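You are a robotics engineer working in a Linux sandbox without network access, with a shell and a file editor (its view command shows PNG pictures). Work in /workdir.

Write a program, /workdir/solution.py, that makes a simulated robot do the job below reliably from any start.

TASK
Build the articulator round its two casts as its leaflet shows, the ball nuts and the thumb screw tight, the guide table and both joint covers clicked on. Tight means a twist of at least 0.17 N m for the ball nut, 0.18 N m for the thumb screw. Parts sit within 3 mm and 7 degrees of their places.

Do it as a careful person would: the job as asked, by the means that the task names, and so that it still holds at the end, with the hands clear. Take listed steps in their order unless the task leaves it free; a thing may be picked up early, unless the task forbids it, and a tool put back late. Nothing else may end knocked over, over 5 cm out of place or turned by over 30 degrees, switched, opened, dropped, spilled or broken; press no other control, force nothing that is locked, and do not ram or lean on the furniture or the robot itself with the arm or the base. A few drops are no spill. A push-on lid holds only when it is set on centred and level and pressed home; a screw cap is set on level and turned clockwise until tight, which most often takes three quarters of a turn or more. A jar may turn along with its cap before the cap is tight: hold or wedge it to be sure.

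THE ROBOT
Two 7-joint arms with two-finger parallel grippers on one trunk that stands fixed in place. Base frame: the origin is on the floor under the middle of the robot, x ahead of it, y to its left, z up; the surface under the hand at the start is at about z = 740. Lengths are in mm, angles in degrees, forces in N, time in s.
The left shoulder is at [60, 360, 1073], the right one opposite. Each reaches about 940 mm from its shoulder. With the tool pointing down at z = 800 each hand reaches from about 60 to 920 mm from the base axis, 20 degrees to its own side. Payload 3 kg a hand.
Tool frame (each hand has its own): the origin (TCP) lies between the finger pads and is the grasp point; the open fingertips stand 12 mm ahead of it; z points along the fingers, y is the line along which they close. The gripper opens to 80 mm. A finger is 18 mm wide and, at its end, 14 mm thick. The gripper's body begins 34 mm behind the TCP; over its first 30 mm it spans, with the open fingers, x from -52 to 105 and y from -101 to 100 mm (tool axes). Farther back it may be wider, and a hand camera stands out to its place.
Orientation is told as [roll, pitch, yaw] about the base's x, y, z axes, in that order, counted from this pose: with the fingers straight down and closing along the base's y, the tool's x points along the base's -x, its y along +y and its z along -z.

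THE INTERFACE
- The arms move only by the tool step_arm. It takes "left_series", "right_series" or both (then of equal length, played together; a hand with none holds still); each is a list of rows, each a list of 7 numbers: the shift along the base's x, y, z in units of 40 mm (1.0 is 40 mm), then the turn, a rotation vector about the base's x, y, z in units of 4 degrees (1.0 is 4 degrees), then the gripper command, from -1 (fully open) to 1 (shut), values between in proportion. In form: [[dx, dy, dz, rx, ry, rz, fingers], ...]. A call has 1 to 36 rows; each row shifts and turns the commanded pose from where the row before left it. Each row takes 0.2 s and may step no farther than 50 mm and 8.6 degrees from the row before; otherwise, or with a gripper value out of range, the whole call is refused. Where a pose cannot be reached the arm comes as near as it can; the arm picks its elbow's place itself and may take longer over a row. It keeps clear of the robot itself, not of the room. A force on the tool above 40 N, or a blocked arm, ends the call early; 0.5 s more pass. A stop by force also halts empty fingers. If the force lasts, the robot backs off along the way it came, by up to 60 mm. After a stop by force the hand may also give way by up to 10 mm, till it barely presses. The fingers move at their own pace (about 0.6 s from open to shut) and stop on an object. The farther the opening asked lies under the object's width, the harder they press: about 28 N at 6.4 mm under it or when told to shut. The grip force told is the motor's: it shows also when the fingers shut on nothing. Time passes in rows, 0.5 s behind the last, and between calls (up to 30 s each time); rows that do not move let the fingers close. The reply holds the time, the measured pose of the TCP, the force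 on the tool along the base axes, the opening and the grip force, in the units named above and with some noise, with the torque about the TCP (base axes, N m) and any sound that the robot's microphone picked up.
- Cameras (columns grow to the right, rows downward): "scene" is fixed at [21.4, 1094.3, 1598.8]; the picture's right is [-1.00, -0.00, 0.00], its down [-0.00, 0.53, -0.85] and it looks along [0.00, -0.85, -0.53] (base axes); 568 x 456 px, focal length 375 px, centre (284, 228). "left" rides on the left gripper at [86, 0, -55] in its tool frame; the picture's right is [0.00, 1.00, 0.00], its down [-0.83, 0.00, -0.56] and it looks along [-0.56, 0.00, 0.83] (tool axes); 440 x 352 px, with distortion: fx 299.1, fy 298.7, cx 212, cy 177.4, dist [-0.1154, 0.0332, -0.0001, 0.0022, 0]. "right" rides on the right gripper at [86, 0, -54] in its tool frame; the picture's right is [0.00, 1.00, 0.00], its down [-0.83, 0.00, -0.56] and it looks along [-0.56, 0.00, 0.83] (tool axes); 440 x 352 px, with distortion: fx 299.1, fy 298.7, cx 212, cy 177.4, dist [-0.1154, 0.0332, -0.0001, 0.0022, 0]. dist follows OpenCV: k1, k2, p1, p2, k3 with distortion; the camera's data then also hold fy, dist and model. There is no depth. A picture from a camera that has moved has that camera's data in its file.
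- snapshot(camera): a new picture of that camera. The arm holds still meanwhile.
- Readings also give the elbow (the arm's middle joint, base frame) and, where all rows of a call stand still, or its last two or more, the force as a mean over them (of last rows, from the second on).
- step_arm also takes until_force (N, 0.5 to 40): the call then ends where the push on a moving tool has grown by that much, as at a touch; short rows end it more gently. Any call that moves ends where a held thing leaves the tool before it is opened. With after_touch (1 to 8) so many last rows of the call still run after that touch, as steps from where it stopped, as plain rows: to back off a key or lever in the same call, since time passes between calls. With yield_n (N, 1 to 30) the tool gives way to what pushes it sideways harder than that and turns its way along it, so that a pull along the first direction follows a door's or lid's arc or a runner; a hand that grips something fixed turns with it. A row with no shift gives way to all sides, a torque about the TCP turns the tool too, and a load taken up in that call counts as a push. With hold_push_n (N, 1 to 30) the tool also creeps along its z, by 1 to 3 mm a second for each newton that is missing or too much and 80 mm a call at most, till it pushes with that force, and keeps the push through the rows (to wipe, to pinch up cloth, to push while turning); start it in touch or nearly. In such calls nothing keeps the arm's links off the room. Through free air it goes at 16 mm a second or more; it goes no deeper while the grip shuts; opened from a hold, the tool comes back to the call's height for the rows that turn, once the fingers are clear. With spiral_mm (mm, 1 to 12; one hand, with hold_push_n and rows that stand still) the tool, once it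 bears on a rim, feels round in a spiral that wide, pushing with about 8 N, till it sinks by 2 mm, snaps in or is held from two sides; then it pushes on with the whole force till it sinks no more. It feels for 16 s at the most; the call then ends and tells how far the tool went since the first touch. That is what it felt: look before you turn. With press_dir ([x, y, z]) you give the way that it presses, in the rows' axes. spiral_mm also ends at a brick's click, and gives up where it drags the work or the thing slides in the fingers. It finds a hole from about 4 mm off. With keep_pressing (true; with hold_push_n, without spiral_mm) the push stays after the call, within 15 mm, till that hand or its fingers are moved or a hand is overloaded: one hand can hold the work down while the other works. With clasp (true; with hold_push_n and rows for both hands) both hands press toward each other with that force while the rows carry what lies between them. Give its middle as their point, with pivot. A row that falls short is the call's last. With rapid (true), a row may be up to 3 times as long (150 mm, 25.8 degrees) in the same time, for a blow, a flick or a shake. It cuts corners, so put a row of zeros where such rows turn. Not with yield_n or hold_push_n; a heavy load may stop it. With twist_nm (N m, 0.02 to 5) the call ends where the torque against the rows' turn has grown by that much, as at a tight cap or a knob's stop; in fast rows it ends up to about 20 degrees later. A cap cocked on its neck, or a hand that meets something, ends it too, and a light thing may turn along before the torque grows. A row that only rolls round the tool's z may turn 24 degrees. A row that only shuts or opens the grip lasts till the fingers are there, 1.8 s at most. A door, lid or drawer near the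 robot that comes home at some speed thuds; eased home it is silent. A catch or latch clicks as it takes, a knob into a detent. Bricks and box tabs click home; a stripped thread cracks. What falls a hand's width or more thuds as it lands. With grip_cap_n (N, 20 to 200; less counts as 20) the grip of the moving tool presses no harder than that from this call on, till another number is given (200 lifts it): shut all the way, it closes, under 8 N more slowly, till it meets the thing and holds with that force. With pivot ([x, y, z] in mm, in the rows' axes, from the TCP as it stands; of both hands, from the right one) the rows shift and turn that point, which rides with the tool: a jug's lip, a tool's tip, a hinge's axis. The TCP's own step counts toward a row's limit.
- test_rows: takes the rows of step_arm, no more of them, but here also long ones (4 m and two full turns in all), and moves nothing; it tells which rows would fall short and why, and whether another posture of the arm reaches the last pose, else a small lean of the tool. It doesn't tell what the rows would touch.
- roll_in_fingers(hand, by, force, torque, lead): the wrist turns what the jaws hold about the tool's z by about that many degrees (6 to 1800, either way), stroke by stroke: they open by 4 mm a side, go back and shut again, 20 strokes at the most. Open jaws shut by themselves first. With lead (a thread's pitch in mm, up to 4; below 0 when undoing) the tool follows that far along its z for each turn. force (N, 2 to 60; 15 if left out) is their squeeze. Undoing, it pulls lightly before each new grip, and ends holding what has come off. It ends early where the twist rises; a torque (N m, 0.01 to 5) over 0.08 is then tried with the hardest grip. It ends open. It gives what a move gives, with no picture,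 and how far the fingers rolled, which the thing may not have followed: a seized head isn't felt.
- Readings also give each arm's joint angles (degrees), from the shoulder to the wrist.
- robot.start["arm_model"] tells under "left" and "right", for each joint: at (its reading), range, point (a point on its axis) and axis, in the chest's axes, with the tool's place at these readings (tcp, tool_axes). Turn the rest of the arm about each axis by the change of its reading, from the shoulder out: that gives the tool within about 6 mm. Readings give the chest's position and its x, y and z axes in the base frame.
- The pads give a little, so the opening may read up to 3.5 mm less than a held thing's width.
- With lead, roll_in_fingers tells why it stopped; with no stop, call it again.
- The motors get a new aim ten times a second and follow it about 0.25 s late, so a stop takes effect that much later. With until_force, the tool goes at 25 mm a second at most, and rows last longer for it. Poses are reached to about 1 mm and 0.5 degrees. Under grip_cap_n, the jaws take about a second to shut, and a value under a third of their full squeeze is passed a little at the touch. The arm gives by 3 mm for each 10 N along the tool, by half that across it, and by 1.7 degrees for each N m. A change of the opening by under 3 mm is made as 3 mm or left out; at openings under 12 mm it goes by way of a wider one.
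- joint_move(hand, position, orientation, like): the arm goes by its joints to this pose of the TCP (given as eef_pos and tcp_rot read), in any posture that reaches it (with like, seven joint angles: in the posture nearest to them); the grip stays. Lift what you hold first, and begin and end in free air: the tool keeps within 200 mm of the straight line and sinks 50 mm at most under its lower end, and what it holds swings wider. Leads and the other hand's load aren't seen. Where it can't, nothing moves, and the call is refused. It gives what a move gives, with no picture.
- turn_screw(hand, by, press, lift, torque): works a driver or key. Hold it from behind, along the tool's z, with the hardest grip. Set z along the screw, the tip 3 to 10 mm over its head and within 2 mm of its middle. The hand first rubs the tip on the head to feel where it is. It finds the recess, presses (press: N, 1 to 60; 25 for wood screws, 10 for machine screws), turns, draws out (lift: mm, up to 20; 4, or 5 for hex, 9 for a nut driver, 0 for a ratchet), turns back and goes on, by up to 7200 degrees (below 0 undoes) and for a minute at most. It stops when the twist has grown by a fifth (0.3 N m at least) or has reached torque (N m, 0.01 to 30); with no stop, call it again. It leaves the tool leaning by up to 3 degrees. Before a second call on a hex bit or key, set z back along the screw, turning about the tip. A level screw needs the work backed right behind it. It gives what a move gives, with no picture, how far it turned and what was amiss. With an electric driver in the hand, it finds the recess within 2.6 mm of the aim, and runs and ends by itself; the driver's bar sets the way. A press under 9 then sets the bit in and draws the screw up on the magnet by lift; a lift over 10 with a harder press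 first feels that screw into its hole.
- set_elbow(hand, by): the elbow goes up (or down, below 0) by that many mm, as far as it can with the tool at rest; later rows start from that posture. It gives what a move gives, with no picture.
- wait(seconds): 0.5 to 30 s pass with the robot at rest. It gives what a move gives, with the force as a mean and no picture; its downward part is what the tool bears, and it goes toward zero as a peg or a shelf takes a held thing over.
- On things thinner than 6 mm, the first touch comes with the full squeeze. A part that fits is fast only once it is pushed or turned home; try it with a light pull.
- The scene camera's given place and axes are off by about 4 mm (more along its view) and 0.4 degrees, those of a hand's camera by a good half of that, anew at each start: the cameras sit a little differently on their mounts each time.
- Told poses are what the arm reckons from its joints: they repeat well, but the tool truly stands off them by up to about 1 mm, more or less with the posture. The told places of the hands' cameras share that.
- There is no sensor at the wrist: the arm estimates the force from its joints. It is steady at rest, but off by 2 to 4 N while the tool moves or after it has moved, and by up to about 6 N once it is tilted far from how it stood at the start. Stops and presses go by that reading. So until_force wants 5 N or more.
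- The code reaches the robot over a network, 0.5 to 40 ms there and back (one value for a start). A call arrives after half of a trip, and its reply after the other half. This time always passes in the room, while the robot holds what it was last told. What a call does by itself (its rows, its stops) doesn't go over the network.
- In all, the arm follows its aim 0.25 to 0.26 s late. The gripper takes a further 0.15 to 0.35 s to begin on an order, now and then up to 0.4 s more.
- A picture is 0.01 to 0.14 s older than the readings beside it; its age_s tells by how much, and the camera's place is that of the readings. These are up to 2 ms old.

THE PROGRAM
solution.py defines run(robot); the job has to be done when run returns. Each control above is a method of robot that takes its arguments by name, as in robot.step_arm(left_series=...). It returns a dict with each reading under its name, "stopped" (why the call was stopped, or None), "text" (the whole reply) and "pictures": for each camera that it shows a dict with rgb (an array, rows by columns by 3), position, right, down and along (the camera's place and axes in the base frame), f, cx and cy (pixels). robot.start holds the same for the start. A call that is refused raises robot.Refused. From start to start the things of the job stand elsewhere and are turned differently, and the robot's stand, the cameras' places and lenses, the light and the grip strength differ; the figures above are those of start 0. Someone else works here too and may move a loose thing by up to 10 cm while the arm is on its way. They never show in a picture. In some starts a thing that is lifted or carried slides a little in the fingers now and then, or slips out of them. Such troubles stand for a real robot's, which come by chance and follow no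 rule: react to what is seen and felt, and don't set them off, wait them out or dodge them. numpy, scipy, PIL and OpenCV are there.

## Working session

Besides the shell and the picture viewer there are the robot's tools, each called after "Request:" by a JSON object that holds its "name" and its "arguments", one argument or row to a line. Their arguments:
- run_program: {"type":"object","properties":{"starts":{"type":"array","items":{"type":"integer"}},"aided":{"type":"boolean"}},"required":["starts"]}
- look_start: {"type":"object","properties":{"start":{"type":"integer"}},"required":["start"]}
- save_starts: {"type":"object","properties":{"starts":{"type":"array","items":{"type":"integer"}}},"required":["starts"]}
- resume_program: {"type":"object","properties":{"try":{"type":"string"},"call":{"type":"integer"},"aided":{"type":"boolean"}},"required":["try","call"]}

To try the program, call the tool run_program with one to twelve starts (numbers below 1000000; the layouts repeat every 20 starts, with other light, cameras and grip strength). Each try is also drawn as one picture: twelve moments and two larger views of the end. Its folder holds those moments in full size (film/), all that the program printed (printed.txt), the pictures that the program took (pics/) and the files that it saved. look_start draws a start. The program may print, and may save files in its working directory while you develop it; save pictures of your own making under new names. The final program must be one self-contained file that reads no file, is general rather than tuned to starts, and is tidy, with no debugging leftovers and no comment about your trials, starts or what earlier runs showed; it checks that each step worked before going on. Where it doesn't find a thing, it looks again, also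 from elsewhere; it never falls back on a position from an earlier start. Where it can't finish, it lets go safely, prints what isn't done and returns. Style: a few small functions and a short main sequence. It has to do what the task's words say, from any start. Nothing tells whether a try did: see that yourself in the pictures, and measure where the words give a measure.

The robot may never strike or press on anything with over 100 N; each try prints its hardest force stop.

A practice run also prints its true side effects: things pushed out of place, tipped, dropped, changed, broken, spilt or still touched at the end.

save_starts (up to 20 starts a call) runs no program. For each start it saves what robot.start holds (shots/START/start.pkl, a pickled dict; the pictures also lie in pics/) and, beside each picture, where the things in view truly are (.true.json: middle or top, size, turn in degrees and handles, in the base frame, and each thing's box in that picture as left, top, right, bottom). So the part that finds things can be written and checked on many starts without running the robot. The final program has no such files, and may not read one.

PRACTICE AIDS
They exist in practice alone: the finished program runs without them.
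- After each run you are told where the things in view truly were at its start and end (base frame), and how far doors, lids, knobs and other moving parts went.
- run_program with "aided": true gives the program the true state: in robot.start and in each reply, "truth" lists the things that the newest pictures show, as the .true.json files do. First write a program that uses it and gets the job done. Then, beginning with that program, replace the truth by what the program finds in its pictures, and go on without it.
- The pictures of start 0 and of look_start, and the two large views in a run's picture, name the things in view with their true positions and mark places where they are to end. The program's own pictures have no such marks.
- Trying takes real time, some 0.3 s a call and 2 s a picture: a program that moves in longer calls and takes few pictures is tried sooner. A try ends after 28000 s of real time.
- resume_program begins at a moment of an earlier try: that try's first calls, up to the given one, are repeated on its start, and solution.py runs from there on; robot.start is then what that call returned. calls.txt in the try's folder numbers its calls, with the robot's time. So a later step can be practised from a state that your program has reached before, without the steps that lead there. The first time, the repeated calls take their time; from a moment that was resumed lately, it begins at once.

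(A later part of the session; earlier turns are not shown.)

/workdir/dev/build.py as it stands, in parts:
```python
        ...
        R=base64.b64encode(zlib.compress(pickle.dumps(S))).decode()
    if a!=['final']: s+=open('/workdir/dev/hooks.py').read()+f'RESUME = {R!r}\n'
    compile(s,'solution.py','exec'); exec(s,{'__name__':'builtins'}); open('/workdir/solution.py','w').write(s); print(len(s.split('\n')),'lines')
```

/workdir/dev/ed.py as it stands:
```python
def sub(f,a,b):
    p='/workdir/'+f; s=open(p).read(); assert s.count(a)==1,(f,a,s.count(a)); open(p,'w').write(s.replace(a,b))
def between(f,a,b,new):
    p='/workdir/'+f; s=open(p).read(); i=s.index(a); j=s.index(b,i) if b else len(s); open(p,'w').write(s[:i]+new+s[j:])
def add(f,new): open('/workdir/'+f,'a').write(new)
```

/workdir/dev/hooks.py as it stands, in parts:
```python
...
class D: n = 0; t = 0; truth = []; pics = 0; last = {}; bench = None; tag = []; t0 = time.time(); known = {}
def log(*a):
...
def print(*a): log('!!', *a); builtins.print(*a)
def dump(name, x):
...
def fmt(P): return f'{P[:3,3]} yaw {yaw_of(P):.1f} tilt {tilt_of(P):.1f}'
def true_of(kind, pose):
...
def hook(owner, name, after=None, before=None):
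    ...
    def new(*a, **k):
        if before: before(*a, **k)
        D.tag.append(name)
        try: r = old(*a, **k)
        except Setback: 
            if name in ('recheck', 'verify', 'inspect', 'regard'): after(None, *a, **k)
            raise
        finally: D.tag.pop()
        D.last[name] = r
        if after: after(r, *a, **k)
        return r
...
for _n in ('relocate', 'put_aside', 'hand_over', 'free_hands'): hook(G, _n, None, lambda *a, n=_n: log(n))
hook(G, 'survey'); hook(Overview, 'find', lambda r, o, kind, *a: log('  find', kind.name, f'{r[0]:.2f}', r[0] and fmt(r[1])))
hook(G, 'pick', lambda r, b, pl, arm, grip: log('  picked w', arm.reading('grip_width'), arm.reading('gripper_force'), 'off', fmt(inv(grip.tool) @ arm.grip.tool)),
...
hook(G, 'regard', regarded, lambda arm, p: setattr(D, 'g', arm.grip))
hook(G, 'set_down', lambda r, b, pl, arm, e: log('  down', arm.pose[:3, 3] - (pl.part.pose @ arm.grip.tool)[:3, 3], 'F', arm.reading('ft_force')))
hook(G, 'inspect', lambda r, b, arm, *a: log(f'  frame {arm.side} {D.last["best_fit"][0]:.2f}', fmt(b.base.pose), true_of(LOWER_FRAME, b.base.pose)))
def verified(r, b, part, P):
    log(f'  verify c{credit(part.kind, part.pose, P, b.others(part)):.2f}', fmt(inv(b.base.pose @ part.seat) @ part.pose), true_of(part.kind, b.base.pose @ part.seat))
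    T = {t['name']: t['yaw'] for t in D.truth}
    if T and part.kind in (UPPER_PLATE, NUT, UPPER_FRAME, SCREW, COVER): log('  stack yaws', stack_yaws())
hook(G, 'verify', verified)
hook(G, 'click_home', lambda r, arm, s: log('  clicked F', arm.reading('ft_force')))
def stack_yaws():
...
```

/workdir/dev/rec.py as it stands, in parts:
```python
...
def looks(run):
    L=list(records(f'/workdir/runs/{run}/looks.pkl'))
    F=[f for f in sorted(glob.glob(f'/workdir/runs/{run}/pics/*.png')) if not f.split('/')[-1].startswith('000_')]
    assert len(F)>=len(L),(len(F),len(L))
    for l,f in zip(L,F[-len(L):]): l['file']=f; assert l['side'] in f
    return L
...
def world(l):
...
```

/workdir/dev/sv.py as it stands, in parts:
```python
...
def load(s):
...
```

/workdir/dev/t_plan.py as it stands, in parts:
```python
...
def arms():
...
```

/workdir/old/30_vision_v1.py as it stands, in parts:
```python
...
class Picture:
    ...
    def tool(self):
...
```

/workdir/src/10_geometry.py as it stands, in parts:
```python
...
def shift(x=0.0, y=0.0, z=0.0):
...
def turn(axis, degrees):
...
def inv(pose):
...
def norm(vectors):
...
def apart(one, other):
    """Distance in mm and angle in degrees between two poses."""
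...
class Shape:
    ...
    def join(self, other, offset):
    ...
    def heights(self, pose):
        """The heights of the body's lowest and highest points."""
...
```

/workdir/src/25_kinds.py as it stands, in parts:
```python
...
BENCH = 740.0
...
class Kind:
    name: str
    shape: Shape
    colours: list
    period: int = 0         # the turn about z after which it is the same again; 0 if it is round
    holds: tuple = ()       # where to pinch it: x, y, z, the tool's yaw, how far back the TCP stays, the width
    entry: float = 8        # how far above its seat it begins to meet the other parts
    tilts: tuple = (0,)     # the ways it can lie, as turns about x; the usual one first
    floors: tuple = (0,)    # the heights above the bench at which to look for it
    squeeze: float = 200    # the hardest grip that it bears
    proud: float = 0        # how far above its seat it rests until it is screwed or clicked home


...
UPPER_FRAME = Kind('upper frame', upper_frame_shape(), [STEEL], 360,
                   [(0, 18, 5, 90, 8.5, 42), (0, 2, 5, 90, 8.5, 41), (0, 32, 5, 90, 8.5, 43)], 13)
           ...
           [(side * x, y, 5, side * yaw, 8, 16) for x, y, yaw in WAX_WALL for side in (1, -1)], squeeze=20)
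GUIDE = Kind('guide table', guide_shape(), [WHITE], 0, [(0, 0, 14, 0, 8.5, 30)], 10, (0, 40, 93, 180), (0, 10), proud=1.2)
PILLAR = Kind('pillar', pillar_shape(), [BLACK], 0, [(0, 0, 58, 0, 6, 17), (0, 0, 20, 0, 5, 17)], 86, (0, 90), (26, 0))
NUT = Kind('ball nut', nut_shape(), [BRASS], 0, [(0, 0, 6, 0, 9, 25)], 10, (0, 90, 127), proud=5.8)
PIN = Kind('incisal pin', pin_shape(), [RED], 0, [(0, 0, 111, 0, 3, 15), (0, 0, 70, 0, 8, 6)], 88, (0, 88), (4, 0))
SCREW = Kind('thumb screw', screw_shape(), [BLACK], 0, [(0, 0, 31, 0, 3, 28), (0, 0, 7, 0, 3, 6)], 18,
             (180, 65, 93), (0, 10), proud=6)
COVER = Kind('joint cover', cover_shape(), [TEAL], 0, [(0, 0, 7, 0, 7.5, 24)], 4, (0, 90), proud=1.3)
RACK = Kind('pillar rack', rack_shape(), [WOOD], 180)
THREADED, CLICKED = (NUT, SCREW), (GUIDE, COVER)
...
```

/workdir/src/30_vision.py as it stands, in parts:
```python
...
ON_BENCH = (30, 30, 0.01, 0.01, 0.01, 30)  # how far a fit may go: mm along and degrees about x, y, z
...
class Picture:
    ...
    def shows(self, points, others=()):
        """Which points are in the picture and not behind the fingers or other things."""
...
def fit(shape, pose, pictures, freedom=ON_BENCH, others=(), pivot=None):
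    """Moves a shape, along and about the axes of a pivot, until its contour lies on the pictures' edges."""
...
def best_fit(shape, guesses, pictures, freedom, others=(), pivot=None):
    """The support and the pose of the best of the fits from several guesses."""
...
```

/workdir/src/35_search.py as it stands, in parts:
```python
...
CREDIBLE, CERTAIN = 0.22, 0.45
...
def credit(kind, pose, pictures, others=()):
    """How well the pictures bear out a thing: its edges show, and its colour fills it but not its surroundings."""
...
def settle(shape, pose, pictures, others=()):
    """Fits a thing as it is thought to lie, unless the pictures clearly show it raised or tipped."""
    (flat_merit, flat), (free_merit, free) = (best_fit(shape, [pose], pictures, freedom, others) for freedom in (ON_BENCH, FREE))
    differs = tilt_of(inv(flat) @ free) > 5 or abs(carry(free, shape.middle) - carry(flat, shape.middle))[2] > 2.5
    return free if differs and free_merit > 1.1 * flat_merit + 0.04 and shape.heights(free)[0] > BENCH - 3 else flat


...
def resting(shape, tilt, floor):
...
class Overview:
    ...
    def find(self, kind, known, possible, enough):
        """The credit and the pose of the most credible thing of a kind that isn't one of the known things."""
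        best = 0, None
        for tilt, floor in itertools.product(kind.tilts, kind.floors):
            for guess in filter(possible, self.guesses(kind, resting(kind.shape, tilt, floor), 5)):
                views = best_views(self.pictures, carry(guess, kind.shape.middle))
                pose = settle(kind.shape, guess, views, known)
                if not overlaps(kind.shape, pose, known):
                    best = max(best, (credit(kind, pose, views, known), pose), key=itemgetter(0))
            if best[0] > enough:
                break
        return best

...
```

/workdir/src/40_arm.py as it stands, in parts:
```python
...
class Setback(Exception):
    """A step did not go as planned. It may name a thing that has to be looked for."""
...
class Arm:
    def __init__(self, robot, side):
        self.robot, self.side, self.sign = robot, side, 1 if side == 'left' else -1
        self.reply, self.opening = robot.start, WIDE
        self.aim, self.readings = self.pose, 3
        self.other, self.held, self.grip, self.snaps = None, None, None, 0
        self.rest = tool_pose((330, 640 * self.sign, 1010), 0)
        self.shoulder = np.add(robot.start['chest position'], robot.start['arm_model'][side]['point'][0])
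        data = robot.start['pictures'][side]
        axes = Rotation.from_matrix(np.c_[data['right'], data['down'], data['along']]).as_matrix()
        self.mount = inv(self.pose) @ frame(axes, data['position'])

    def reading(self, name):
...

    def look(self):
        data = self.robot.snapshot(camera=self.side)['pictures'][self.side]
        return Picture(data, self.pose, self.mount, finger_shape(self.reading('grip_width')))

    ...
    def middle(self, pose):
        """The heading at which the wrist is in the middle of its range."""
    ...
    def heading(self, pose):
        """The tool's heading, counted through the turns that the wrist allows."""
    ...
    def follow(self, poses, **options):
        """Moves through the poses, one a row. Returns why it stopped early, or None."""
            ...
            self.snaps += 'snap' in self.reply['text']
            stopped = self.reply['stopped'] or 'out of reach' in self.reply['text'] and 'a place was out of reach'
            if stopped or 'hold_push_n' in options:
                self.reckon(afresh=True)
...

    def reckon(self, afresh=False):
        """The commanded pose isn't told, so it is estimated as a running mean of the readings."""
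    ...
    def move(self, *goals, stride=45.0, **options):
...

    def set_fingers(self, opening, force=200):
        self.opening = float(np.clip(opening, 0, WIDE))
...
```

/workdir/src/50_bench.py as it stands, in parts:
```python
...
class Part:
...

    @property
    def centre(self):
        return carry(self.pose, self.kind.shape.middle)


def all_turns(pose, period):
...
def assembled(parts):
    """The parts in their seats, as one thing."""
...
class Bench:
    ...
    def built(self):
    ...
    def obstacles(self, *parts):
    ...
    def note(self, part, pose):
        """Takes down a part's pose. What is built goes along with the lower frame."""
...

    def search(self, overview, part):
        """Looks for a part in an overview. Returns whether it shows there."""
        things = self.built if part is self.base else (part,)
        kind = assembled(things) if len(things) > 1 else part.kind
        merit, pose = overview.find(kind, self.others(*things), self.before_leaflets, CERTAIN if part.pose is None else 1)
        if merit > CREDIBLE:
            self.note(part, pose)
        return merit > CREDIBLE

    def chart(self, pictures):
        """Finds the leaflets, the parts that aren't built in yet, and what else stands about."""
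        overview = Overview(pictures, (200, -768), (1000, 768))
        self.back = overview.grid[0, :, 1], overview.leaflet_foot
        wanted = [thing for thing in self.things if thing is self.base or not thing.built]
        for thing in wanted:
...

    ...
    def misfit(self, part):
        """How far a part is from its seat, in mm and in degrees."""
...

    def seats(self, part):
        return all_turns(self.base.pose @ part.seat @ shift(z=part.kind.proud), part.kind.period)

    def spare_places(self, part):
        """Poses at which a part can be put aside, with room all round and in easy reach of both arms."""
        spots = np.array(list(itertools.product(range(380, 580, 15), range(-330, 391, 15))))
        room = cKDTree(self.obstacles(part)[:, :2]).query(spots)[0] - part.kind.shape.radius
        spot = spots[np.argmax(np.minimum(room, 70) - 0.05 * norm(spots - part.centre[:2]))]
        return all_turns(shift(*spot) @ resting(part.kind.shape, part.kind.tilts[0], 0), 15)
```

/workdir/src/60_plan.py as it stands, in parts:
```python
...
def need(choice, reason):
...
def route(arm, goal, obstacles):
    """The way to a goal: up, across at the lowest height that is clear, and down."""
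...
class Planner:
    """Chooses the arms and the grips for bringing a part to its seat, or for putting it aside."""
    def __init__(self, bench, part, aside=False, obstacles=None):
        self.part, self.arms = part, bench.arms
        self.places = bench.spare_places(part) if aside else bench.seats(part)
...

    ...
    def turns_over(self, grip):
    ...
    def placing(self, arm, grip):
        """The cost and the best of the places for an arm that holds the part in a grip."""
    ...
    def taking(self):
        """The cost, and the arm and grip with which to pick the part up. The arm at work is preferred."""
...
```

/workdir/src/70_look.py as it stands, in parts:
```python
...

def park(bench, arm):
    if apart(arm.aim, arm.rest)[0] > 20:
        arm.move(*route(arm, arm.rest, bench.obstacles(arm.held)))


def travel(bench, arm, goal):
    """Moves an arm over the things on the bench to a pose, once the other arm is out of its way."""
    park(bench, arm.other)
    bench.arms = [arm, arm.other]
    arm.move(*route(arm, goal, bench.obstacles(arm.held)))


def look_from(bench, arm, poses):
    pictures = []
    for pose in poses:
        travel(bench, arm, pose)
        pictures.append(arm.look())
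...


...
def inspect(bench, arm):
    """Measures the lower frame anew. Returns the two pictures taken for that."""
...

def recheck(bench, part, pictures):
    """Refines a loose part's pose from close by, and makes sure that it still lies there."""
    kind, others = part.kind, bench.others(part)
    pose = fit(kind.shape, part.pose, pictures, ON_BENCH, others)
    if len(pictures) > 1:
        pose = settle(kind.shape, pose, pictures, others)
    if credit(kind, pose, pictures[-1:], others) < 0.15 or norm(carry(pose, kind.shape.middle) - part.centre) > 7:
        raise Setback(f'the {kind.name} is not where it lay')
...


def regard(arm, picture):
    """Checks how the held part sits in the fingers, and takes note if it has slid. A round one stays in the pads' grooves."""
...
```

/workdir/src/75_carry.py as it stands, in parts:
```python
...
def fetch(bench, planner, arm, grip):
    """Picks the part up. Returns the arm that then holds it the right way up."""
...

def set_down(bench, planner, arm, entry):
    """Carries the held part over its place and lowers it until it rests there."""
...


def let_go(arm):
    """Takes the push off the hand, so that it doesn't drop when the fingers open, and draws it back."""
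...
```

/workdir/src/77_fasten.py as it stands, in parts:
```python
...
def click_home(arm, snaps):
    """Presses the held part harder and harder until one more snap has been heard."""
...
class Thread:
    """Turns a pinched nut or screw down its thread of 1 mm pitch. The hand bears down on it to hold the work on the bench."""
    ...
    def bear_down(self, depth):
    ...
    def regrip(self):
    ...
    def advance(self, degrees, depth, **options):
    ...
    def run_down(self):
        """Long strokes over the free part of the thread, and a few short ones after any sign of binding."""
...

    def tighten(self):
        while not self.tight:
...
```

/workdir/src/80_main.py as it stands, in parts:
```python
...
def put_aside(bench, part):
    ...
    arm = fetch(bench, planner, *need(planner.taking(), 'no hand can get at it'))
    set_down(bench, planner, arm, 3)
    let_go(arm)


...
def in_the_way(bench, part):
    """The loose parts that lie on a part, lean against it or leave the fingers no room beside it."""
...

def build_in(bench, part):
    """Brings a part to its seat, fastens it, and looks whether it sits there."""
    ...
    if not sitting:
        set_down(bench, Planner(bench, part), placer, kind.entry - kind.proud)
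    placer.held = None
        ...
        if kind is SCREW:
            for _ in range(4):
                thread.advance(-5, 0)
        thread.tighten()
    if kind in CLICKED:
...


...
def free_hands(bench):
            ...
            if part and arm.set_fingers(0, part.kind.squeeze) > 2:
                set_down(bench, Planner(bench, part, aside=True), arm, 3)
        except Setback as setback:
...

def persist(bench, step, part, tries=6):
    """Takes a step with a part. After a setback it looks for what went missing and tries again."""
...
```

View /workdir/v/a.png

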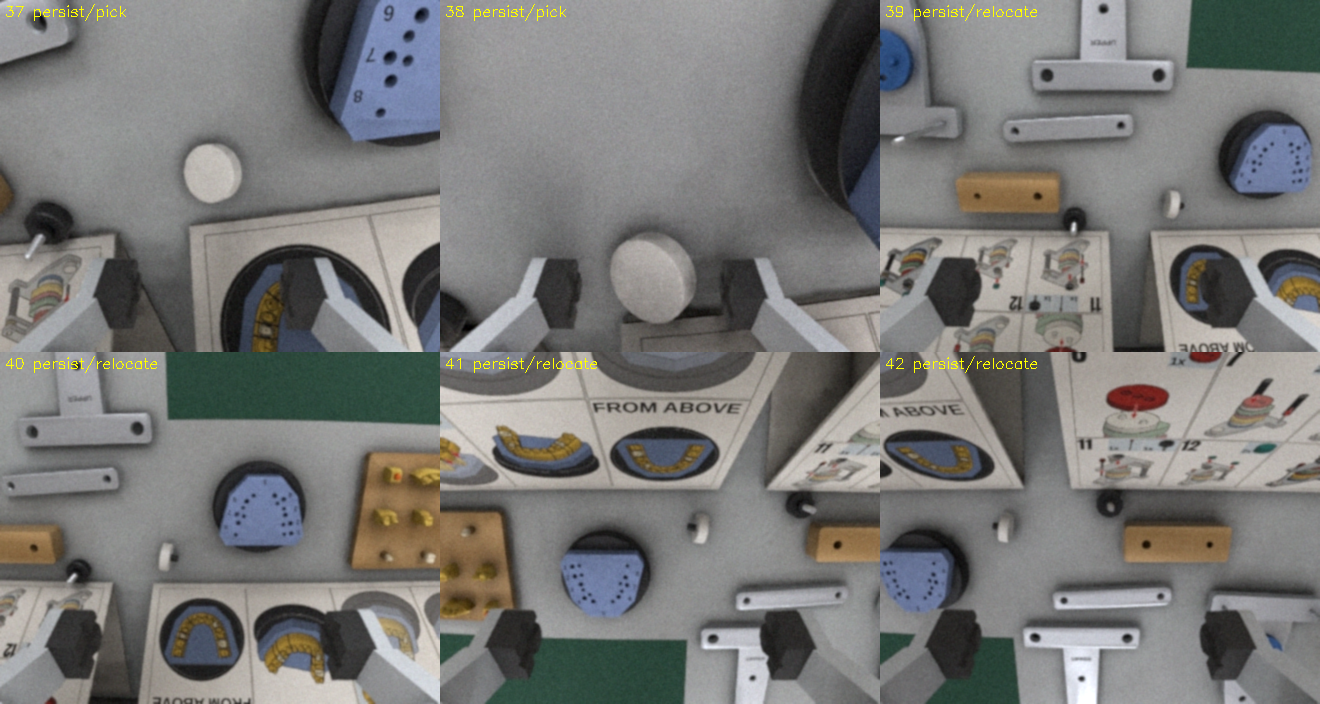

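```bash
cd /workdir && python3 - <<'E'
exec(open('/workdir/dev/ed.py').read())
between('src/25_kinds.py','    tilts: tuple','    squeeze:','''    rests: tuple = ((0, 0),)  # the ways it can lie, the usual one first: its turn about x and its height above the bench
''')
sub('src/25_kinds.py','10, (0, 40, 93, 180), (0, 10), proud=1.2)','10,\n             [(0, 0), (0, 10), (40, 0), (93, 0), (180, 0)], proud=1.2)')
sub('src/25_kinds.py','10, (0, 90, 127), proud','10, [(0, 0), (90, 0), (127, 0)], proud')
sub('src/25_kinds.py','4, (0, 90), proud','4, [(0, 0), (90, 0)], proud')
sub('src/25_kinds.py','86, (0, 90), (26, 0))','86,\n              [(0, 26), (0, 0), (90, 0)])')
sub('src/25_kinds.py','88, (0, 88), (4, 0))','88, [(0, 4), (88, 0)])')
sub('src/25_kinds.py','(180, 65, 93), (0, 10), proud','list(itertools.product((180, 65, 93), (0, 10))), proud')
sub('src/35_search.py','itertools.product(kind.tilts, kind.floors)','kind.rests')
sub('src/35_search.py','return free if differs and free_merit > 1.1 * flat_merit + 0.04 and shape.heights(free)[0] > BENCH - 3 else flat',
 '''clear = len(pictures) > 1 and free_merit > 1.1 * flat_merit + 0.04
    return free if differs and clear and shape.heights(free)[0] > BENCH - 3 else flat''')
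sub('src/70_look.py','''    pose = fit(kind.shape, part.pose, pictures, ON_BENCH, others)
    if len(pictures) > 1:
        pose = settle(kind.shape, pose, pictures, others)
''','''    pose = settle(kind.shape, fit(kind.shape, part.pose, pictures, ON_BENCH, others), pictures, others)
''')
sub('src/50_bench.py','part.kind.tilts[0]','part.kind.rests[0][0]')
sub('src/50_bench.py','''easy reach of both arms."""
''','''easy reach of both arms."""
        if part.kind is PIN:  # it stands only in its rack
            return all_turns(part.pose, 0)
''')
between('src/75_carry.py','def set_down(','def let_go(','''def set_down(bench, planner, arm):
    """Carries the held part over its place and lowers it until it rests there."""
    part, entry = arm.held, planner.entry
    place = need(planner.placing(arm, arm.grip), 'it cannot be set down from this grip')
    picture, = look_from(bench, arm, [shift(z=entry + 12) @ place @ arm.grip.tool])
    regard(arm, picture)
    if not planner.aside:
        confirm_frame(bench, arm, picture)
    goal, slack = place @ arm.grip.tool, np.clip(entry / 4, 2, 8)
    arm.move(shift(z=entry + 3) @ goal, stride=4)
    for force in (8, 12):
        arm.move(shift(z=-5) @ goal, stride=2 if entry < 22 else 5, until_force=force)
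        if arm.pose[2, 3] < goal[2, 3] + slack:
            break
    else:
        arm.follow([arm.aim] * 3, hold_push_n=9, spiral_mm=3)
        arm.move(shift(z=4) @ arm.aim)
        arm.reckon(afresh=True)
    if not -3.5 < arm.pose[2, 3] - goal[2, 3] < slack + 0.5:
        raise Setback('it does not come to rest in its place')
    part.pose, arm.held = place, None


''')
sub('src/60_plan.py','self.part, self.arms = part, bench.arms','self.part, self.arms, self.aside = part, bench.arms, aside\n        self.entry = 24 if aside else part.kind.entry - part.kind.proud')
sub('src/80_main.py','set_down(bench, planner, arm, 3)','set_down(bench, planner, arm)')
sub('src/80_main.py','placer, kind.entry - kind.proud)','placer)')
sub('src/80_main.py','aside=True), arm, 3)','aside=True), arm)')
sub('src/80_main.py','''            for _ in range(4):
                thread.advance(-5, 0)
''','''            thread.ease_back()
''')
sub('src/77_fasten.py','    def tighten(self):','''    def ease_back(self):
        """The thread's friction drags the casts round a little. Turning back slowly returns them before they are clamped."""
        self.regrip()
        self.advance(40, 5)
        self.bear_down(0)
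        self.arm.follow([self.arm.aim @ turn('z', -degrees) for degrees in range(1, 37)])
        self.turned -= 36

    def tighten(self):''')
sub('src/70_look.py','def recheck(','''def confirm_frame(bench, arm, picture):
    """Makes sure, past a held part, that the articulator still stands where it was measured."""
    others = bench.others(arm.held, *bench.built) + [(arm.held.kind.shape, picture.tool @ inv(arm.grip.tool))]
    merit, pose = best_fit(assembled(bench.built).shape, [bench.base.pose], [picture], ON_BENCH, others)
    if merit < 0.22 or apart(pose @ arm.held.seat, bench.base.pose @ arm.held.seat)[0] > 3:
        raise Setback('the lower frame is not where it stood', bench.base)


def recheck(''')
E
cat > dev/t_conf.py <<'E'
exec(open('/workdir/dev/rec.py').read())
for run in sys.argv[1:]:
  out=[]
  for l in looks(run):
    if 'set_down' not in l['tag'] or 'aside' in l['tag'] or 'free' in l['tag']: continue
    b=world(l); p=picture(l); a=[a for a in l['state']['arms'] if a['side']==l['side']][0]; h=b.things[a['held']]
    O=b.others(h,*b.built)+[(h.kind.shape,p.tool@inv(a['grip']['tool']))]; S=assembled(b.built).shape
    m,q=best_fit(S,[b.base.pose],[p],ON_BENCH,O); f=max(best_fit(S,[b.base.pose@g],[p],ON_BENCH,O)[0] for g in (shift(20,10),shift(-10,20),shift(-30,-20)))
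    out.append(f'{h.kind.name[:7]} {m:.2f}/{f:.2f} {apart(q@h.seat,b.base.pose@h.seat)[0]:.1f}')
  print(run,' | '.join(out))
E
OMP_NUM_THREADS=1 python3 dev/t_conf.py 030_start16 030_start4 030_start6
```

```text
030_start16 blue pl 0.73/0.11 0.3 | guide t 0.62/0.08 0.3 | lower c 0.70/0.11 0.1 | wax bit 0.68/0.12 0.1 | upper c 0.66/0.12 0.5 | red pla 0.55/0.11 0.4 | pillar 0.67/0.07 0.4 | pillar 0.65/0.15 0.3 | crossba 0.40/0.13 0.7 | ball nu 0.59/0.12 0.5 | ball nu 0.63/0.14 0.3 | upper f 0.72/0.33 0.4 | incisal 0.61/0.15 0.4 | incisal 0.58/0.16 0.6 | thumb s 0.50/0.17 0.5 | joint c 0.56/0.18 1.0 | joint c 0.55/0.15 0.2
030_start4 blue pl 0.71/0.12 0.2 | guide t 0.53/0.17 0.5 | lower c 0.56/0.14 0.6 | wax bit 0.63/0.16 0.4 | upper c 0.59/0.15 0.5 | red pla 0.50/0.14 0.6 | pillar 0.66/0.06 0.5 | pillar 0.64/0.18 0.1 | crossba 0.52/0.18 1.0 | ball nu 0.39/0.13 0.5 | ball nu 0.16/0.12 0.2Traceback (most recent call last):
  File "/workdir/dev/t_conf.py", line 4, in <module>
    for l in looks(run):
             ~~~~~^^^^^
  File "<string>", line 10, in looks
AssertionError
```

```bash
cd /workdir && ls runs/030_start6/pics/*.png | wc -l; ls runs/030_start6/pics/*.png | tail -2; tail -1 runs/030_start6/log.txt; python3 - <<'E'
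exec(open('/workdir/dev/ed.py').read())
sub('src/70_look.py','merit < 0.22 or apart','merit < 0.25 or apart')
between('src/50_bench.py','    def search(','    def chart(','''    def search(self, overview, part):
        """Looks for a part in an overview; for one that has gone astray also on the articulator. Returns whether it shows."""
        things, kind = self.built if part is self.base else (part,), part.kind
        if part is self.base:
            kind = assembled(things)
        elif part.pose is not None and norm((part.centre - self.base.centre)[:2]) < 200:
            floors = {17, part.seat[2, 3], *(thing.kind.shape.heights(thing.seat)[1] for thing in self.built[-5:])}
            kind = replace(kind, rests=[*kind.rests, *itertools.product({tilt for tilt, _ in kind.rests}, floors)])
        merit, pose = overview.find(kind, self.others(*things), self.before_leaflets, CERTAIN if part.pose is None else 1)
        if merit > CREDIBLE:
            self.note(part, pose)
        return merit > CREDIBLE

''')
sub('src/50_bench.py','''    def seats(self, part):''','''    def sits(self, part):
        """Whether a part is in its seat, or on its way down its thread or catch."""
        distance, angle = self.misfit(part)
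        return distance < np.hypot(2.7, part.kind.proud) and angle < 5

    def seats(self, part):''')
between('src/80_main.py','def build_in(','def persist(','''def make_room(bench, part):
    """Clears the way to a part, and moves it to an easier place if it can't go straight to its seat."""
    for other in in_the_way(bench, part):
        persist(bench, put_aside, other)
    if not Planner(bench, part).taking()[1]:
        put_aside(bench, part)


def install(bench, part):
    """Brings a part to its seat, unless it is there already, and fastens it."""
    sitting, planner = bench.sits(part), Planner(bench, part)
    arm, grip = need(planner.taking(), 'no hand can get at it')
    placer = arm.other if planner.turns_over(grip) else arm
    if bench.gauge is not placer:
        inspect(bench, placer)
    snaps = placer.snaps
    fetch(bench, planner, arm, grip)
    if not sitting:
        set_down(bench, Planner(bench, part), placer)
    placer.held = None
    if part.kind in THREADED:
        screw_home(bench, placer, part, begun=sitting)
    if part.kind in CLICKED:
        click_home(placer, snaps)
    let_go(placer)


def verify(bench, part):
    """Looks whether a part that has just been built in sits in its place."""
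    kind, part.pose, part.built = part.kind, bench.base.pose @ part.seat, True
    pictures = inspect(bench, bench.arms[0])
    part.pose = (fit if kind.proud else settle)(kind.shape, part.pose, pictures, others=bench.others(part))
    part.built = bench.sits(part) and credit(kind, part.pose, pictures, bench.others(part)) > 0.1
    if not part.built:
        raise Setback('it does not sit in its place')


def build_in(bench, part):
    if not bench.sits(part):
        make_room(bench, part)
    if part.kind.proud or not bench.sits(part):
        install(bench, part)
    verify(bench, part)


def free_hands(bench):
    """After a setback: sets down what a hand still holds, opens the hands and lifts them."""
    for arm in sorted(bench.arms, key=lambda arm: bool(arm.held)):
        if arm.parked:
            continue
        part = arm.held
        try:
            if part and arm.set_fingers(0, part.kind.squeeze) > 2:
                set_down(bench, Planner(bench, part, aside=True), arm)
        except Setback as setback:
            print(f'Setting the {part.kind.name} down: {setback}.')
        if arm.held:
            part.pose = shift(*arm.pose[:2, 3]) @ resting(part.kind.shape, 0, 0)
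        let_go(arm)


''')
add('src/77_fasten.py','''

def screw_home(bench, arm, part, begun):
    thread = Thread(bench, arm, part)
    if not begun:
        thread.run_down()
        if part.kind is SCREW and not thread.tight:
            thread.ease_back()
    thread.tighten()
''')
between('src/70_look.py','def park(','def look_from(','''def park(bench, arm):
    if not arm.parked:
        arm.move(*route(arm, arm.rest, bench.obstacles(arm.held)))


def travel(bench, arm, goal):
    """Moves an arm over the things on the bench to a pose, once the other arm is out of its way."""
    park(bench, arm.other)
    bench.arms = [arm, arm.other]
    if arm.cramped:
        park(bench, arm)
        arm.unwind()
    arm.move(*route(arm, goal, bench.obstacles(arm.held)))


''')
sub('src/40_arm.py','''    def look(self):''','''    @property
    def parked(self):
        return apart(self.aim, self.rest)[0] < 20

    def look(self):''')
sub('src/40_arm.py','self.other, self.held, self.grip, self.snaps = None, None, None, 0','self.other, self.held, self.grip, self.snaps, self.cramped = None, None, None, 0, False')
sub('src/40_arm.py','''            stopped = self.reply['stopped'] or 'out of reach' in self.reply['text'] and 'a place was out of reach'
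''','''            short = 'out of reach' in self.reply['text']
            self.cramped |= short
            stopped = self.reply['stopped'] or short and 'a place was out of reach'
''')
sub('src/40_arm.py','''    def set_fingers(''','''    def unwind(self):
        """Brings a parked arm whose joints have run into their ends back into an easy posture."""
        easy = (45 * self.sign, -20, 0, 145, 0, 55, 45 * self.sign)
        try:
            self.reply = self.robot.joint_move(hand=self.side, position=self.rest[:3, 3].tolist(), orientation=[0, 0, 0], like=easy)
        except self.robot.Refused as refusal:
            print(f'The {self.side} arm keeps its posture ({refusal}).')
        self.cramped = False
        self.reckon(afresh=True)

    def set_fingers(''')
between('dev/hooks.py','def verified(',"hook(G, 'click_home'",'''def verified(r, b, part):
    log(f'  verify c{D.last["credit"]:.2f}', fmt(inv(b.base.pose @ part.seat) @ part.pose), true_of(part.kind, b.base.pose @ part.seat))
    if D.truth and part.kind in (UPPER_FRAME, SCREW): log('  stack yaws', stack_yaws())
hook(G, 'verify', verified)
hook(G, 'confirm_frame', lambda *a: log(f'  confirm {D.last["best_fit"][0]:.2f}'))
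hook(Arm, 'move', lambda r, arm, *a, **k: dump('joints.pkl', (D.n, arm.side, arm.pose, arm.reading('joint angles'), arm.reading('elbow'), arm.heading(arm.pose) - arm.middle(arm.pose))))
hook(Arm, 'unwind', lambda r, arm: log('  unwound', arm.reading('joint angles')))
''')
sub('dev/hooks.py',"'inspect', 'regard'):","'inspect', 'regard', 'confirm_frame'):")
sub('dev/hooks.py',"lambda r, b, pl, arm, e:","lambda r, b, pl, arm:")
sub('dev/hooks.py',"kind.name, f'{r[0]:.2f}', r[0] and fmt(r[1])))","kind.name, f'{r[0]:.2f}', r[0] and fmt(r[1])) if len(o.pictures) < 18 or r[0] < 0.3 or D.n > 50 else None)")
E
python3 -c "
import pickle;s=pickle.load(open('shots/0/start.pkl','rb'));print([k for k in s if 'joint' in k], s['arm_model']['left']['range'])"; python3 dev/build.py
```

```text
211
runs/030_start6/pics/236_right.png
runs/030_start6/pics/238_right.png
[1315 1731s p208] end real 2599
['left_joint angles', 'right_joint angles'] [[-164.0, 164.0], [-99.0, 99.0], [-164.0, 164.0], [6.0, 174.0], [-164.0, 164.0], [-33.0, 179.0], [-209.0, 119.0]]
1781 lines
```

```bash
cd /workdir && sed -i "s|sorted(glob.glob(f'/workdir/runs/{run}/pics/\*.png'))|sorted(glob.glob(f'/workdir/runs/{run}/pics/*.png'),key=lambda f:int(f.split('/')[-1].split('_')[0]))|" dev/rec.py && grep -n "key=lambda f" dev/rec.py | wc -l
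```

```text
1
```

Request:
{"name": "run_program", "arguments": {
  "starts": [100,101,102,103,104,105,106,107,108,109,110,111],
  "aided": true
}}

```text
start 100: the program did not end by itself; ended at 56 s after 38 calls; force stops 0; side effects: none; picture: runs/033_start100/film.png
truly, at the start (base frame, mm): lower articulator frame middle [580.0, -136.0, 791.0], turned -94.0 degrees; articulator pillar middle [725.0, -296.0, 799.0], turned -88.0 degrees; articulator pillar middle [727.0, -345.0, 799.0], turned -88.0 degrees; articulator crossbar middle [670.0, 45.0, 745.0], turned -90.0 degrees; lower mounting plate middle [435.0, -67.0, 747.0], turned -177.0 degrees; mounted lower cast middle [638.0, -301.0, 757.0], turned -43.0 degrees; wax bite record middle [806.0, -395.0, 744.0], turned 76.0 degrees; mounted upper cast middle [580.0, -400.0, 759.0], turned -100.0 degrees; upper mounting plate middle [531.0, -266.0, 745.0], turned -64.0 degrees; upper articulator frame middle [552.0, 65.0, 745.0], turned -98.0 degrees; incisal pin middle [727.0, -394.0, 804.0], turned -88.0 degrees; ball nut middle [330.0, 67.0, 752.0], turned -117.0 degrees; ball nut middle [440.0, -232.0, 752.0], turned 10.0 degrees; incisal guide table middle [732.0, 74.0, 749.0], turned 179.0 degrees; thumb screw middle [638.0, -19.0, 750.0], turned -21.0 degrees; joint cover middle [365.0, -50.0, 747.0], turned 88.0 degrees
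truly, at the end (base frame, mm): lower articulator frame middle [580.0, -136.0, 791.0], turned -94.0 degrees; articulator pillar middle [725.0, -296.0, 799.0], turned -88.0 degrees; articulator pillar middle [727.0, -345.0, 799.0], turned -88.0 degrees; articulator crossbar middle [670.0, 45.0, 745.0], turned -90.0 degrees; lower mounting plate middle [435.0, -67.0, 747.0], turned -177.0 degrees; mounted lower cast middle [638.0, -301.0, 757.0], turned -43.0 degrees; wax bite record middle [806.0, -395.0, 744.0], turned 76.0 degrees; mounted upper cast middle [580.0, -400.0, 759.0], turned -100.0 degrees; upper mounting plate middle [531.0, -266.0, 745.0], turned -64.0 degrees; upper articulator frame middle [552.0, 65.0, 745.0], turned -98.0 degrees; incisal pin middle [727.0, -394.0, 804.0], turned -88.0 degrees; ball nut middle [330.0, 67.0, 752.0], turned -117.0 degrees; ball nut middle [440.0, -232.0, 752.0], turned 10.0 degrees; incisal guide table middle [732.0, 74.0, 749.0], turned 179.0 degrees; thumb screw middle [638.0, -19.0, 750.0], turned -21.0 degrees; joint cover middle [365.0, -50.0, 747.0], turned 88.0 degrees

start 101: the simulator could not run this start; take another

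start 102: the simulator could not run this start; take another

start 103: the simulator could not run this start; take another

start 104: the simulator could not run this start; take another

start 105: the simulator could not run this start; take another

start 106: the program ran to its end; ended at 1041 s after 636 calls; force stops 0; side effects: none; picture: runs/033_start106/film.png
truly, at the start (base frame, mm): lower articulator frame middle [573.0, -103.0, 791.0], turned -92.0 degrees; articulator pillar middle [721.0, -284.0, 799.0], turned -80.0 degrees; articulator pillar middle [730.0, -334.0, 799.0], turned -80.0 degrees; articulator crossbar middle [659.0, 149.0, 745.0], turned -93.0 degrees; lower mounting plate middle [446.0, -314.0, 747.0], turned 145.0 degrees; mounted lower cast middle [634.0, -233.0, 757.0], turned -93.0 degrees; wax bite record middle [724.0, -184.0, 744.0], turned -80.0 degrees; mounted upper cast middle [584.0, -327.0, 759.0], turned -78.0 degrees; upper mounting plate middle [373.0, -162.0, 745.0], turned -83.0 degrees; upper articulator frame middle [537.0, 80.0, 745.0], turned 86.0 degrees; incisal pin middle [738.0, -381.0, 804.0], turned -80.0 degrees; ball nut middle [408.0, -29.0, 752.0], turned -48.0 degrees; ball nut middle [366.0, -83.0, 752.0], turned -142.0 degrees; incisal guide table middle [645.0, 22.0, 749.0], turned -105.0 degrees; thumb screw middle [722.0, -116.0, 758.0], turned -81.0 degrees; joint cover middle [724.0, 152.0, 747.0], turned -159.0 degrees
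truly, at the end (base frame, mm): lower articulator frame middle [567.0, -96.0, 791.0], turned -98.0 degrees; articulator pillar middle [642.0, -51.0, 790.0], turned -69.0 degrees; articulator pillar middle [626.0, -160.0, 790.0], turned -45.0 degrees; articulator crossbar middle [634.0, -106.0, 828.0], turned -98.0 degrees; lower mounting plate middle [575.0, -97.0, 764.0], turned 81.0 degrees; mounted lower cast middle [574.0, -98.0, 783.0], turned -99.0 degrees; wax bite record middle [573.0, -98.0, 801.0], turned -101.0 degrees; mounted upper cast middle [573.0, -98.0, 821.0], turned -102.0 degrees; upper mounting plate middle [574.0, -98.0, 840.0], turned -104.0 degrees; upper articulator frame middle [568.0, -96.0, 849.0], turned -99.0 degrees; incisal pin middle [503.0, -87.0, 827.0], turned -40.0 degrees; ball nut middle [642.0, -51.0, 845.0], turned -74.0 degrees; ball nut middle [626.0, -160.0, 845.0], turned -173.0 degrees; incisal guide table middle [503.0, -86.0, 758.0], turned -128.0 degrees; thumb screw middle [574.0, -98.0, 854.0], turned -168.0 degrees; joint cover middle [625.0, -161.0, 862.0], turned 138.0 degrees
The articulator is built.

start 107: the simulator could not run this start; take another

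start 108: the program ran to its end; ended at 1184 s after 605 calls; force stops 2, the hardest at 228 N; side effects: none; picture: runs/033_start108/film.png
truly, at the start (base frame, mm): lower articulator frame middle [578.0, 10.0, 791.0], turned -90.0 degrees; articulator pillar middle [725.0, -170.0, 799.0], turned -90.0 degrees; articulator pillar middle [725.0, -220.0, 799.0], turned -90.0 degrees; articulator crossbar middle [672.0, 225.0, 745.0], turned -91.0 degrees; lower mounting plate middle [393.0, -47.0, 747.0], turned -34.0 degrees; mounted lower cast middle [558.0, -120.0, 757.0], turned 99.0 degrees; wax bite record middle [714.0, -23.0, 744.0], turned -119.0 degrees; mounted upper cast middle [567.0, -260.0, 759.0], turned 17.0 degrees; upper mounting plate middle [447.0, -231.0, 745.0], turned -49.0 degrees; upper articulator frame middle [540.0, 238.0, 745.0], turned -76.0 degrees; incisal pin middle [725.0, -269.0, 804.0], turned -90.0 degrees; ball nut middle [338.0, 93.0, 752.0], turned 16.0 degrees; ball nut middle [703.0, -108.0, 752.0], turned -79.0 degrees; incisal guide table middle [631.0, 270.0, 749.0], turned -120.0 degrees; thumb screw middle [475.0, 281.0, 758.0], turned -10.0 degrees; joint cover middle [603.0, 115.0, 747.0], turned 109.0 degrees
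truly, at the end (base frame, mm): lower articulator frame middle [544.0, -206.0, 791.0], turned 23.0 degrees; articulator pillar middle [467.0, -164.0, 790.0], turned 33.0 degrees; articulator pillar middle [569.0, -122.0, 790.0], turned 72.0 degrees; articulator crossbar middle [518.0, -144.0, 828.0], turned 23.0 degrees; lower mounting plate middle [540.0, -199.0, 764.0], turned 23.0 degrees; mounted lower cast middle [540.0, -200.0, 783.0], turned 24.0 degrees; wax bite record middle [540.0, -201.0, 801.0], turned 24.0 degrees; mounted upper cast middle [539.0, -199.0, 821.0], turned 23.0 degrees; upper mounting plate middle [538.0, -198.0, 840.0], turned 23.0 degrees; upper articulator frame middle [540.0, 238.0, 745.0], turned -76.0 degrees; incisal pin middle [726.0, -269.0, 804.0], turned -92.0 degrees; ball nut middle [467.0, -165.0, 845.0], turned 142.0 degrees; ball nut middle [703.0, -108.0, 752.0], turned -79.0 degrees; incisal guide table middle [568.0, -265.0, 758.0], turned -5.0 degrees; thumb screw middle [475.0, 281.0, 758.0], turned -10.0 degrees; joint cover middle [603.0, 115.0, 747.0], turned 109.0 degrees
Lower cast: it does not sit in its place.
Wax bite: the wax bite is not where it lay.
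Ball nut: the fingers lost it while screwing.
Ball nut: the lower frame is not where it stood.
Setting the ball nut down: stopped in row 22 (left hand): the force on the tool passed its limit at 69 N (the readings are from after the stop); the commanded pose is now the measured one.
Ball nut: the ball nut is not where it lay.
Ball nut: stopped in row 1 (left hand): the held thing left the tool; the commanded pose is now the measured one.
Ball nut: the lower frame is not where it stood.
Setting the ball nut down: stopped in row 12 (right hand): the force on the tool passed its limit at 228 N (the readings are from after the stop); the commanded pose is now the measured one.
Ball nut: the ball nut is not where it lay.
Stopped: gave up on the ball nut.
Not done: ball nut, ball nut, upper frame, incisal pin, thumb screw, joint cover, joint cover.

start 109: the program did not end by itself; ended at 55 s after 38 calls; force stops 0; side effects: none; picture: runs/033_start109/film.png
truly, at the start (base frame, mm): lower articulator frame middle [577.0, -204.0, 791.0], turned -82.0 degrees; articulator pillar middle [725.0, -386.0, 799.0], turned -89.0 degrees; articulator pillar middle [726.0, -436.0, 799.0], turned -89.0 degrees; articulator crossbar middle [672.0, 4.0, 745.0], turned -92.0 degrees; lower mounting plate middle [315.0, -389.0, 747.0], turned 170.0 degrees; mounted lower cast middle [614.0, -334.0, 757.0], turned -9.0 degrees; wax bite record middle [419.0, -256.0, 744.0], turned 133.0 degrees; mounted upper cast middle [623.0, -453.0, 759.0], turned -54.0 degrees; upper mounting plate middle [517.0, -385.0, 745.0], turned 1.0 degrees; upper articulator frame middle [489.0, 99.0, 745.0], turned 162.0 degrees; incisal pin middle [727.0, -485.0,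 804.0], turned -89.0 degrees; ball nut middle [441.0, -108.0, 752.0], turned 7.0 degrees; ball nut middle [371.0, -140.0, 752.0], turned -165.0 degrees; incisal guide table middle [555.0, -57.0, 749.0], turned 145.0 degrees; thumb screw middle [610.0, -119.0, 758.0], turned -87.0 degrees; joint cover middle [722.0, 86.0, 747.0], turned 97.0 degrees
truly, at the end (base frame, mm): lower articulator frame middle [577.0, -204.0, 791.0], turned -82.0 degrees; articulator pillar middle [725.0, -386.0, 799.0], turned -89.0 degrees; articulator pillar middle [726.0, -436.0, 799.0], turned -89.0 degrees; articulator crossbar middle [672.0, 4.0, 745.0], turned -92.0 degrees; lower mounting plate middle [315.0, -389.0, 747.0], turned 170.0 degrees; mounted lower cast middle [614.0, -334.0, 757.0], turned -9.0 degrees; wax bite record middle [419.0, -256.0, 744.0], turned 133.0 degrees; mounted upper cast middle [623.0, -453.0, 759.0], turned -54.0 degrees; upper mounting plate middle [517.0, -385.0, 745.0], turned 1.0 degrees; upper articulator frame middle [489.0, 99.0, 745.0], turned 162.0 degrees; incisal pin middle [727.0, -485.0, 804.0], turned -89.0 degrees; ball nut middle [441.0, -108.0, 752.0], turned 7.0 degrees; ball nut middle [371.0, -140.0, 752.0], turned -165.0 degrees; incisal guide table middle [555.0, -57.0, 749.0], turned 145.0 degrees; thumb screw middle [610.0, -119.0, 758.0], turned -87.0 degrees; joint cover middle [722.0, 86.0, 747.0], turned 97.0 degrees

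start 110: the program did not end by itself; ended at 55 s after 38 calls; force stops 0; side effects: none; picture: runs/033_start110/film.png
truly, at the start (base frame, mm): lower articulator frame middle [601.0, -70.0, 791.0], turned -87.0 degrees; articulator pillar middle [714.0, -250.0, 799.0], turned -88.0 degrees; articulator pillar middle [716.0, -300.0, 799.0], turned -88.0 degrees; articulator crossbar middle [667.0, 96.0, 745.0], turned -85.0 degrees; lower mounting plate middle [397.0, -222.0, 747.0], turned -28.0 degrees; mounted lower cast middle [638.0, -260.0, 757.0], turned -77.0 degrees; wax bite record middle [463.0, -79.0, 744.0], turned -2.0 degrees; mounted upper cast middle [525.0, -363.0, 759.0], turned -32.0 degrees; upper mounting plate middle [386.0, -323.0, 745.0], turned 108.0 degrees; upper articulator frame middle [548.0, 97.0, 745.0], turned -91.0 degrees; incisal pin middle [717.0, -349.0, 804.0], turned -88.0 degrees; ball nut middle [371.0, 63.0, 752.0], turned 138.0 degrees; ball nut middle [429.0, 4.0, 752.0], turned 87.0 degrees; incisal guide table middle [452.0, -138.0, 749.0], turned 111.0 degrees; thumb screw middle [542.0, 69.0, 764.0], turned -1.0 degrees; joint cover middle [756.0, 111.0, 747.0], turned 19.0 degrees
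truly, at the end (base frame, mm): lower articulator frame middle [601.0, -70.0, 791.0], turned -87.0 degrees; articulator pillar middle [714.0, -250.0, 799.0], turned -88.0 degrees; articulator pillar middle [716.0, -300.0, 799.0], turned -88.0 degrees; articulator crossbar middle [667.0, 96.0, 745.0], turned -85.0 degrees; lower mounting plate middle [397.0, -222.0, 747.0], turned -28.0 degrees; mounted lower cast middle [638.0, -260.0, 757.0], turned -77.0 degrees; wax bite record middle [463.0, -79.0, 744.0], turned -2.0 degrees; mounted upper cast middle [525.0, -363.0, 759.0], turned -32.0 degrees; upper mounting plate middle [386.0, -323.0, 745.0], turned 108.0 degrees; upper articulator frame middle [548.0, 97.0, 745.0], turned -91.0 degrees; incisal pin middle [717.0, -349.0, 804.0], turned -88.0 degrees; ball nut middle [371.0, 63.0, 752.0], turned 138.0 degrees; ball nut middle [429.0, 4.0, 752.0], turned 87.0 degrees; incisal guide table middle [452.0, -138.0, 749.0], turned 111.0 degrees; thumb screw middle [542.0, 69.0, 764.0], turned -1.0 degrees; joint cover middle [756.0, 111.0, 747.0], turned 19.0 degrees

start 111: the program did not end by itself; ended at 56 s after 38 calls; force stops 0; side effects: none; picture: runs/033_start111/film.png
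truly, at the start (base frame, mm): lower articulator frame middle [576.0, -93.0, 791.0], turned -83.0 degrees; articulator pillar middle [731.0, -269.0, 799.0], turned -99.0 degrees; articulator pillar middle [723.0, -319.0, 799.0], turned -99.0 degrees; articulator crossbar middle [674.0, 104.0, 745.0], turned -90.0 degrees; lower mounting plate middle [589.0, -235.0, 747.0], turned -68.0 degrees; mounted lower cast middle [364.0, -79.0, 757.0], turned -88.0 degrees; wax bite record middle [729.0, -182.0, 744.0], turned -89.0 degrees; mounted upper cast middle [556.0, -340.0, 759.0], turned 81.0 degrees; upper mounting plate middle [440.0, -277.0, 745.0], turned -144.0 degrees; upper articulator frame middle [555.0, 105.0, 745.0], turned -86.0 degrees; incisal pin middle [715.0, -367.0, 804.0], turned -99.0 degrees; ball nut middle [425.0, 27.0, 752.0], turned 88.0 degrees; ball nut middle [392.0, 112.0, 752.0], turned 154.0 degrees; incisal guide table middle [535.0, 143.0, 749.0], turned 99.0 degrees; thumb screw middle [732.0, -137.0, 758.0], turned -71.0 degrees; joint cover middle [747.0, 179.0, 747.0], turned 146.0 degrees
truly, at the end (base frame, mm): lower articulator frame middle [576.0, -93.0, 791.0], turned -83.0 degrees; articulator pillar middle [731.0, -269.0, 799.0], turned -99.0 degrees; articulator pillar middle [723.0, -319.0, 799.0], turned -99.0 degrees; articulator crossbar middle [674.0, 104.0, 745.0], turned -90.0 degrees; lower mounting plate middle [589.0, -235.0, 747.0], turned -68.0 degrees; mounted lower cast middle [364.0, -79.0, 757.0], turned -88.0 degrees; wax bite record middle [729.0, -182.0, 744.0], turned -89.0 degrees; mounted upper cast middle [556.0, -340.0, 759.0], turned 81.0 degrees; upper mounting plate middle [440.0,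 -277.0, 745.0], turned -144.0 degrees; upper articulator frame middle [555.0, 105.0, 745.0], turned -86.0 degrees; incisal pin middle [715.0, -367.0, 804.0], turned -99.0 degrees; ball nut middle [425.0, 27.0, 752.0], turned 88.0 degrees; ball nut middle [392.0, 112.0, 752.0], turned 154.0 degrees; incisal guide table middle [535.0, 143.0, 749.0], turned 99.0 degrees; thumb screw middle [732.0, -137.0, 758.0], turned -71.0 degrees; joint cover middle [747.0, 179.0, 747.0], turned 146.0 degrees
```

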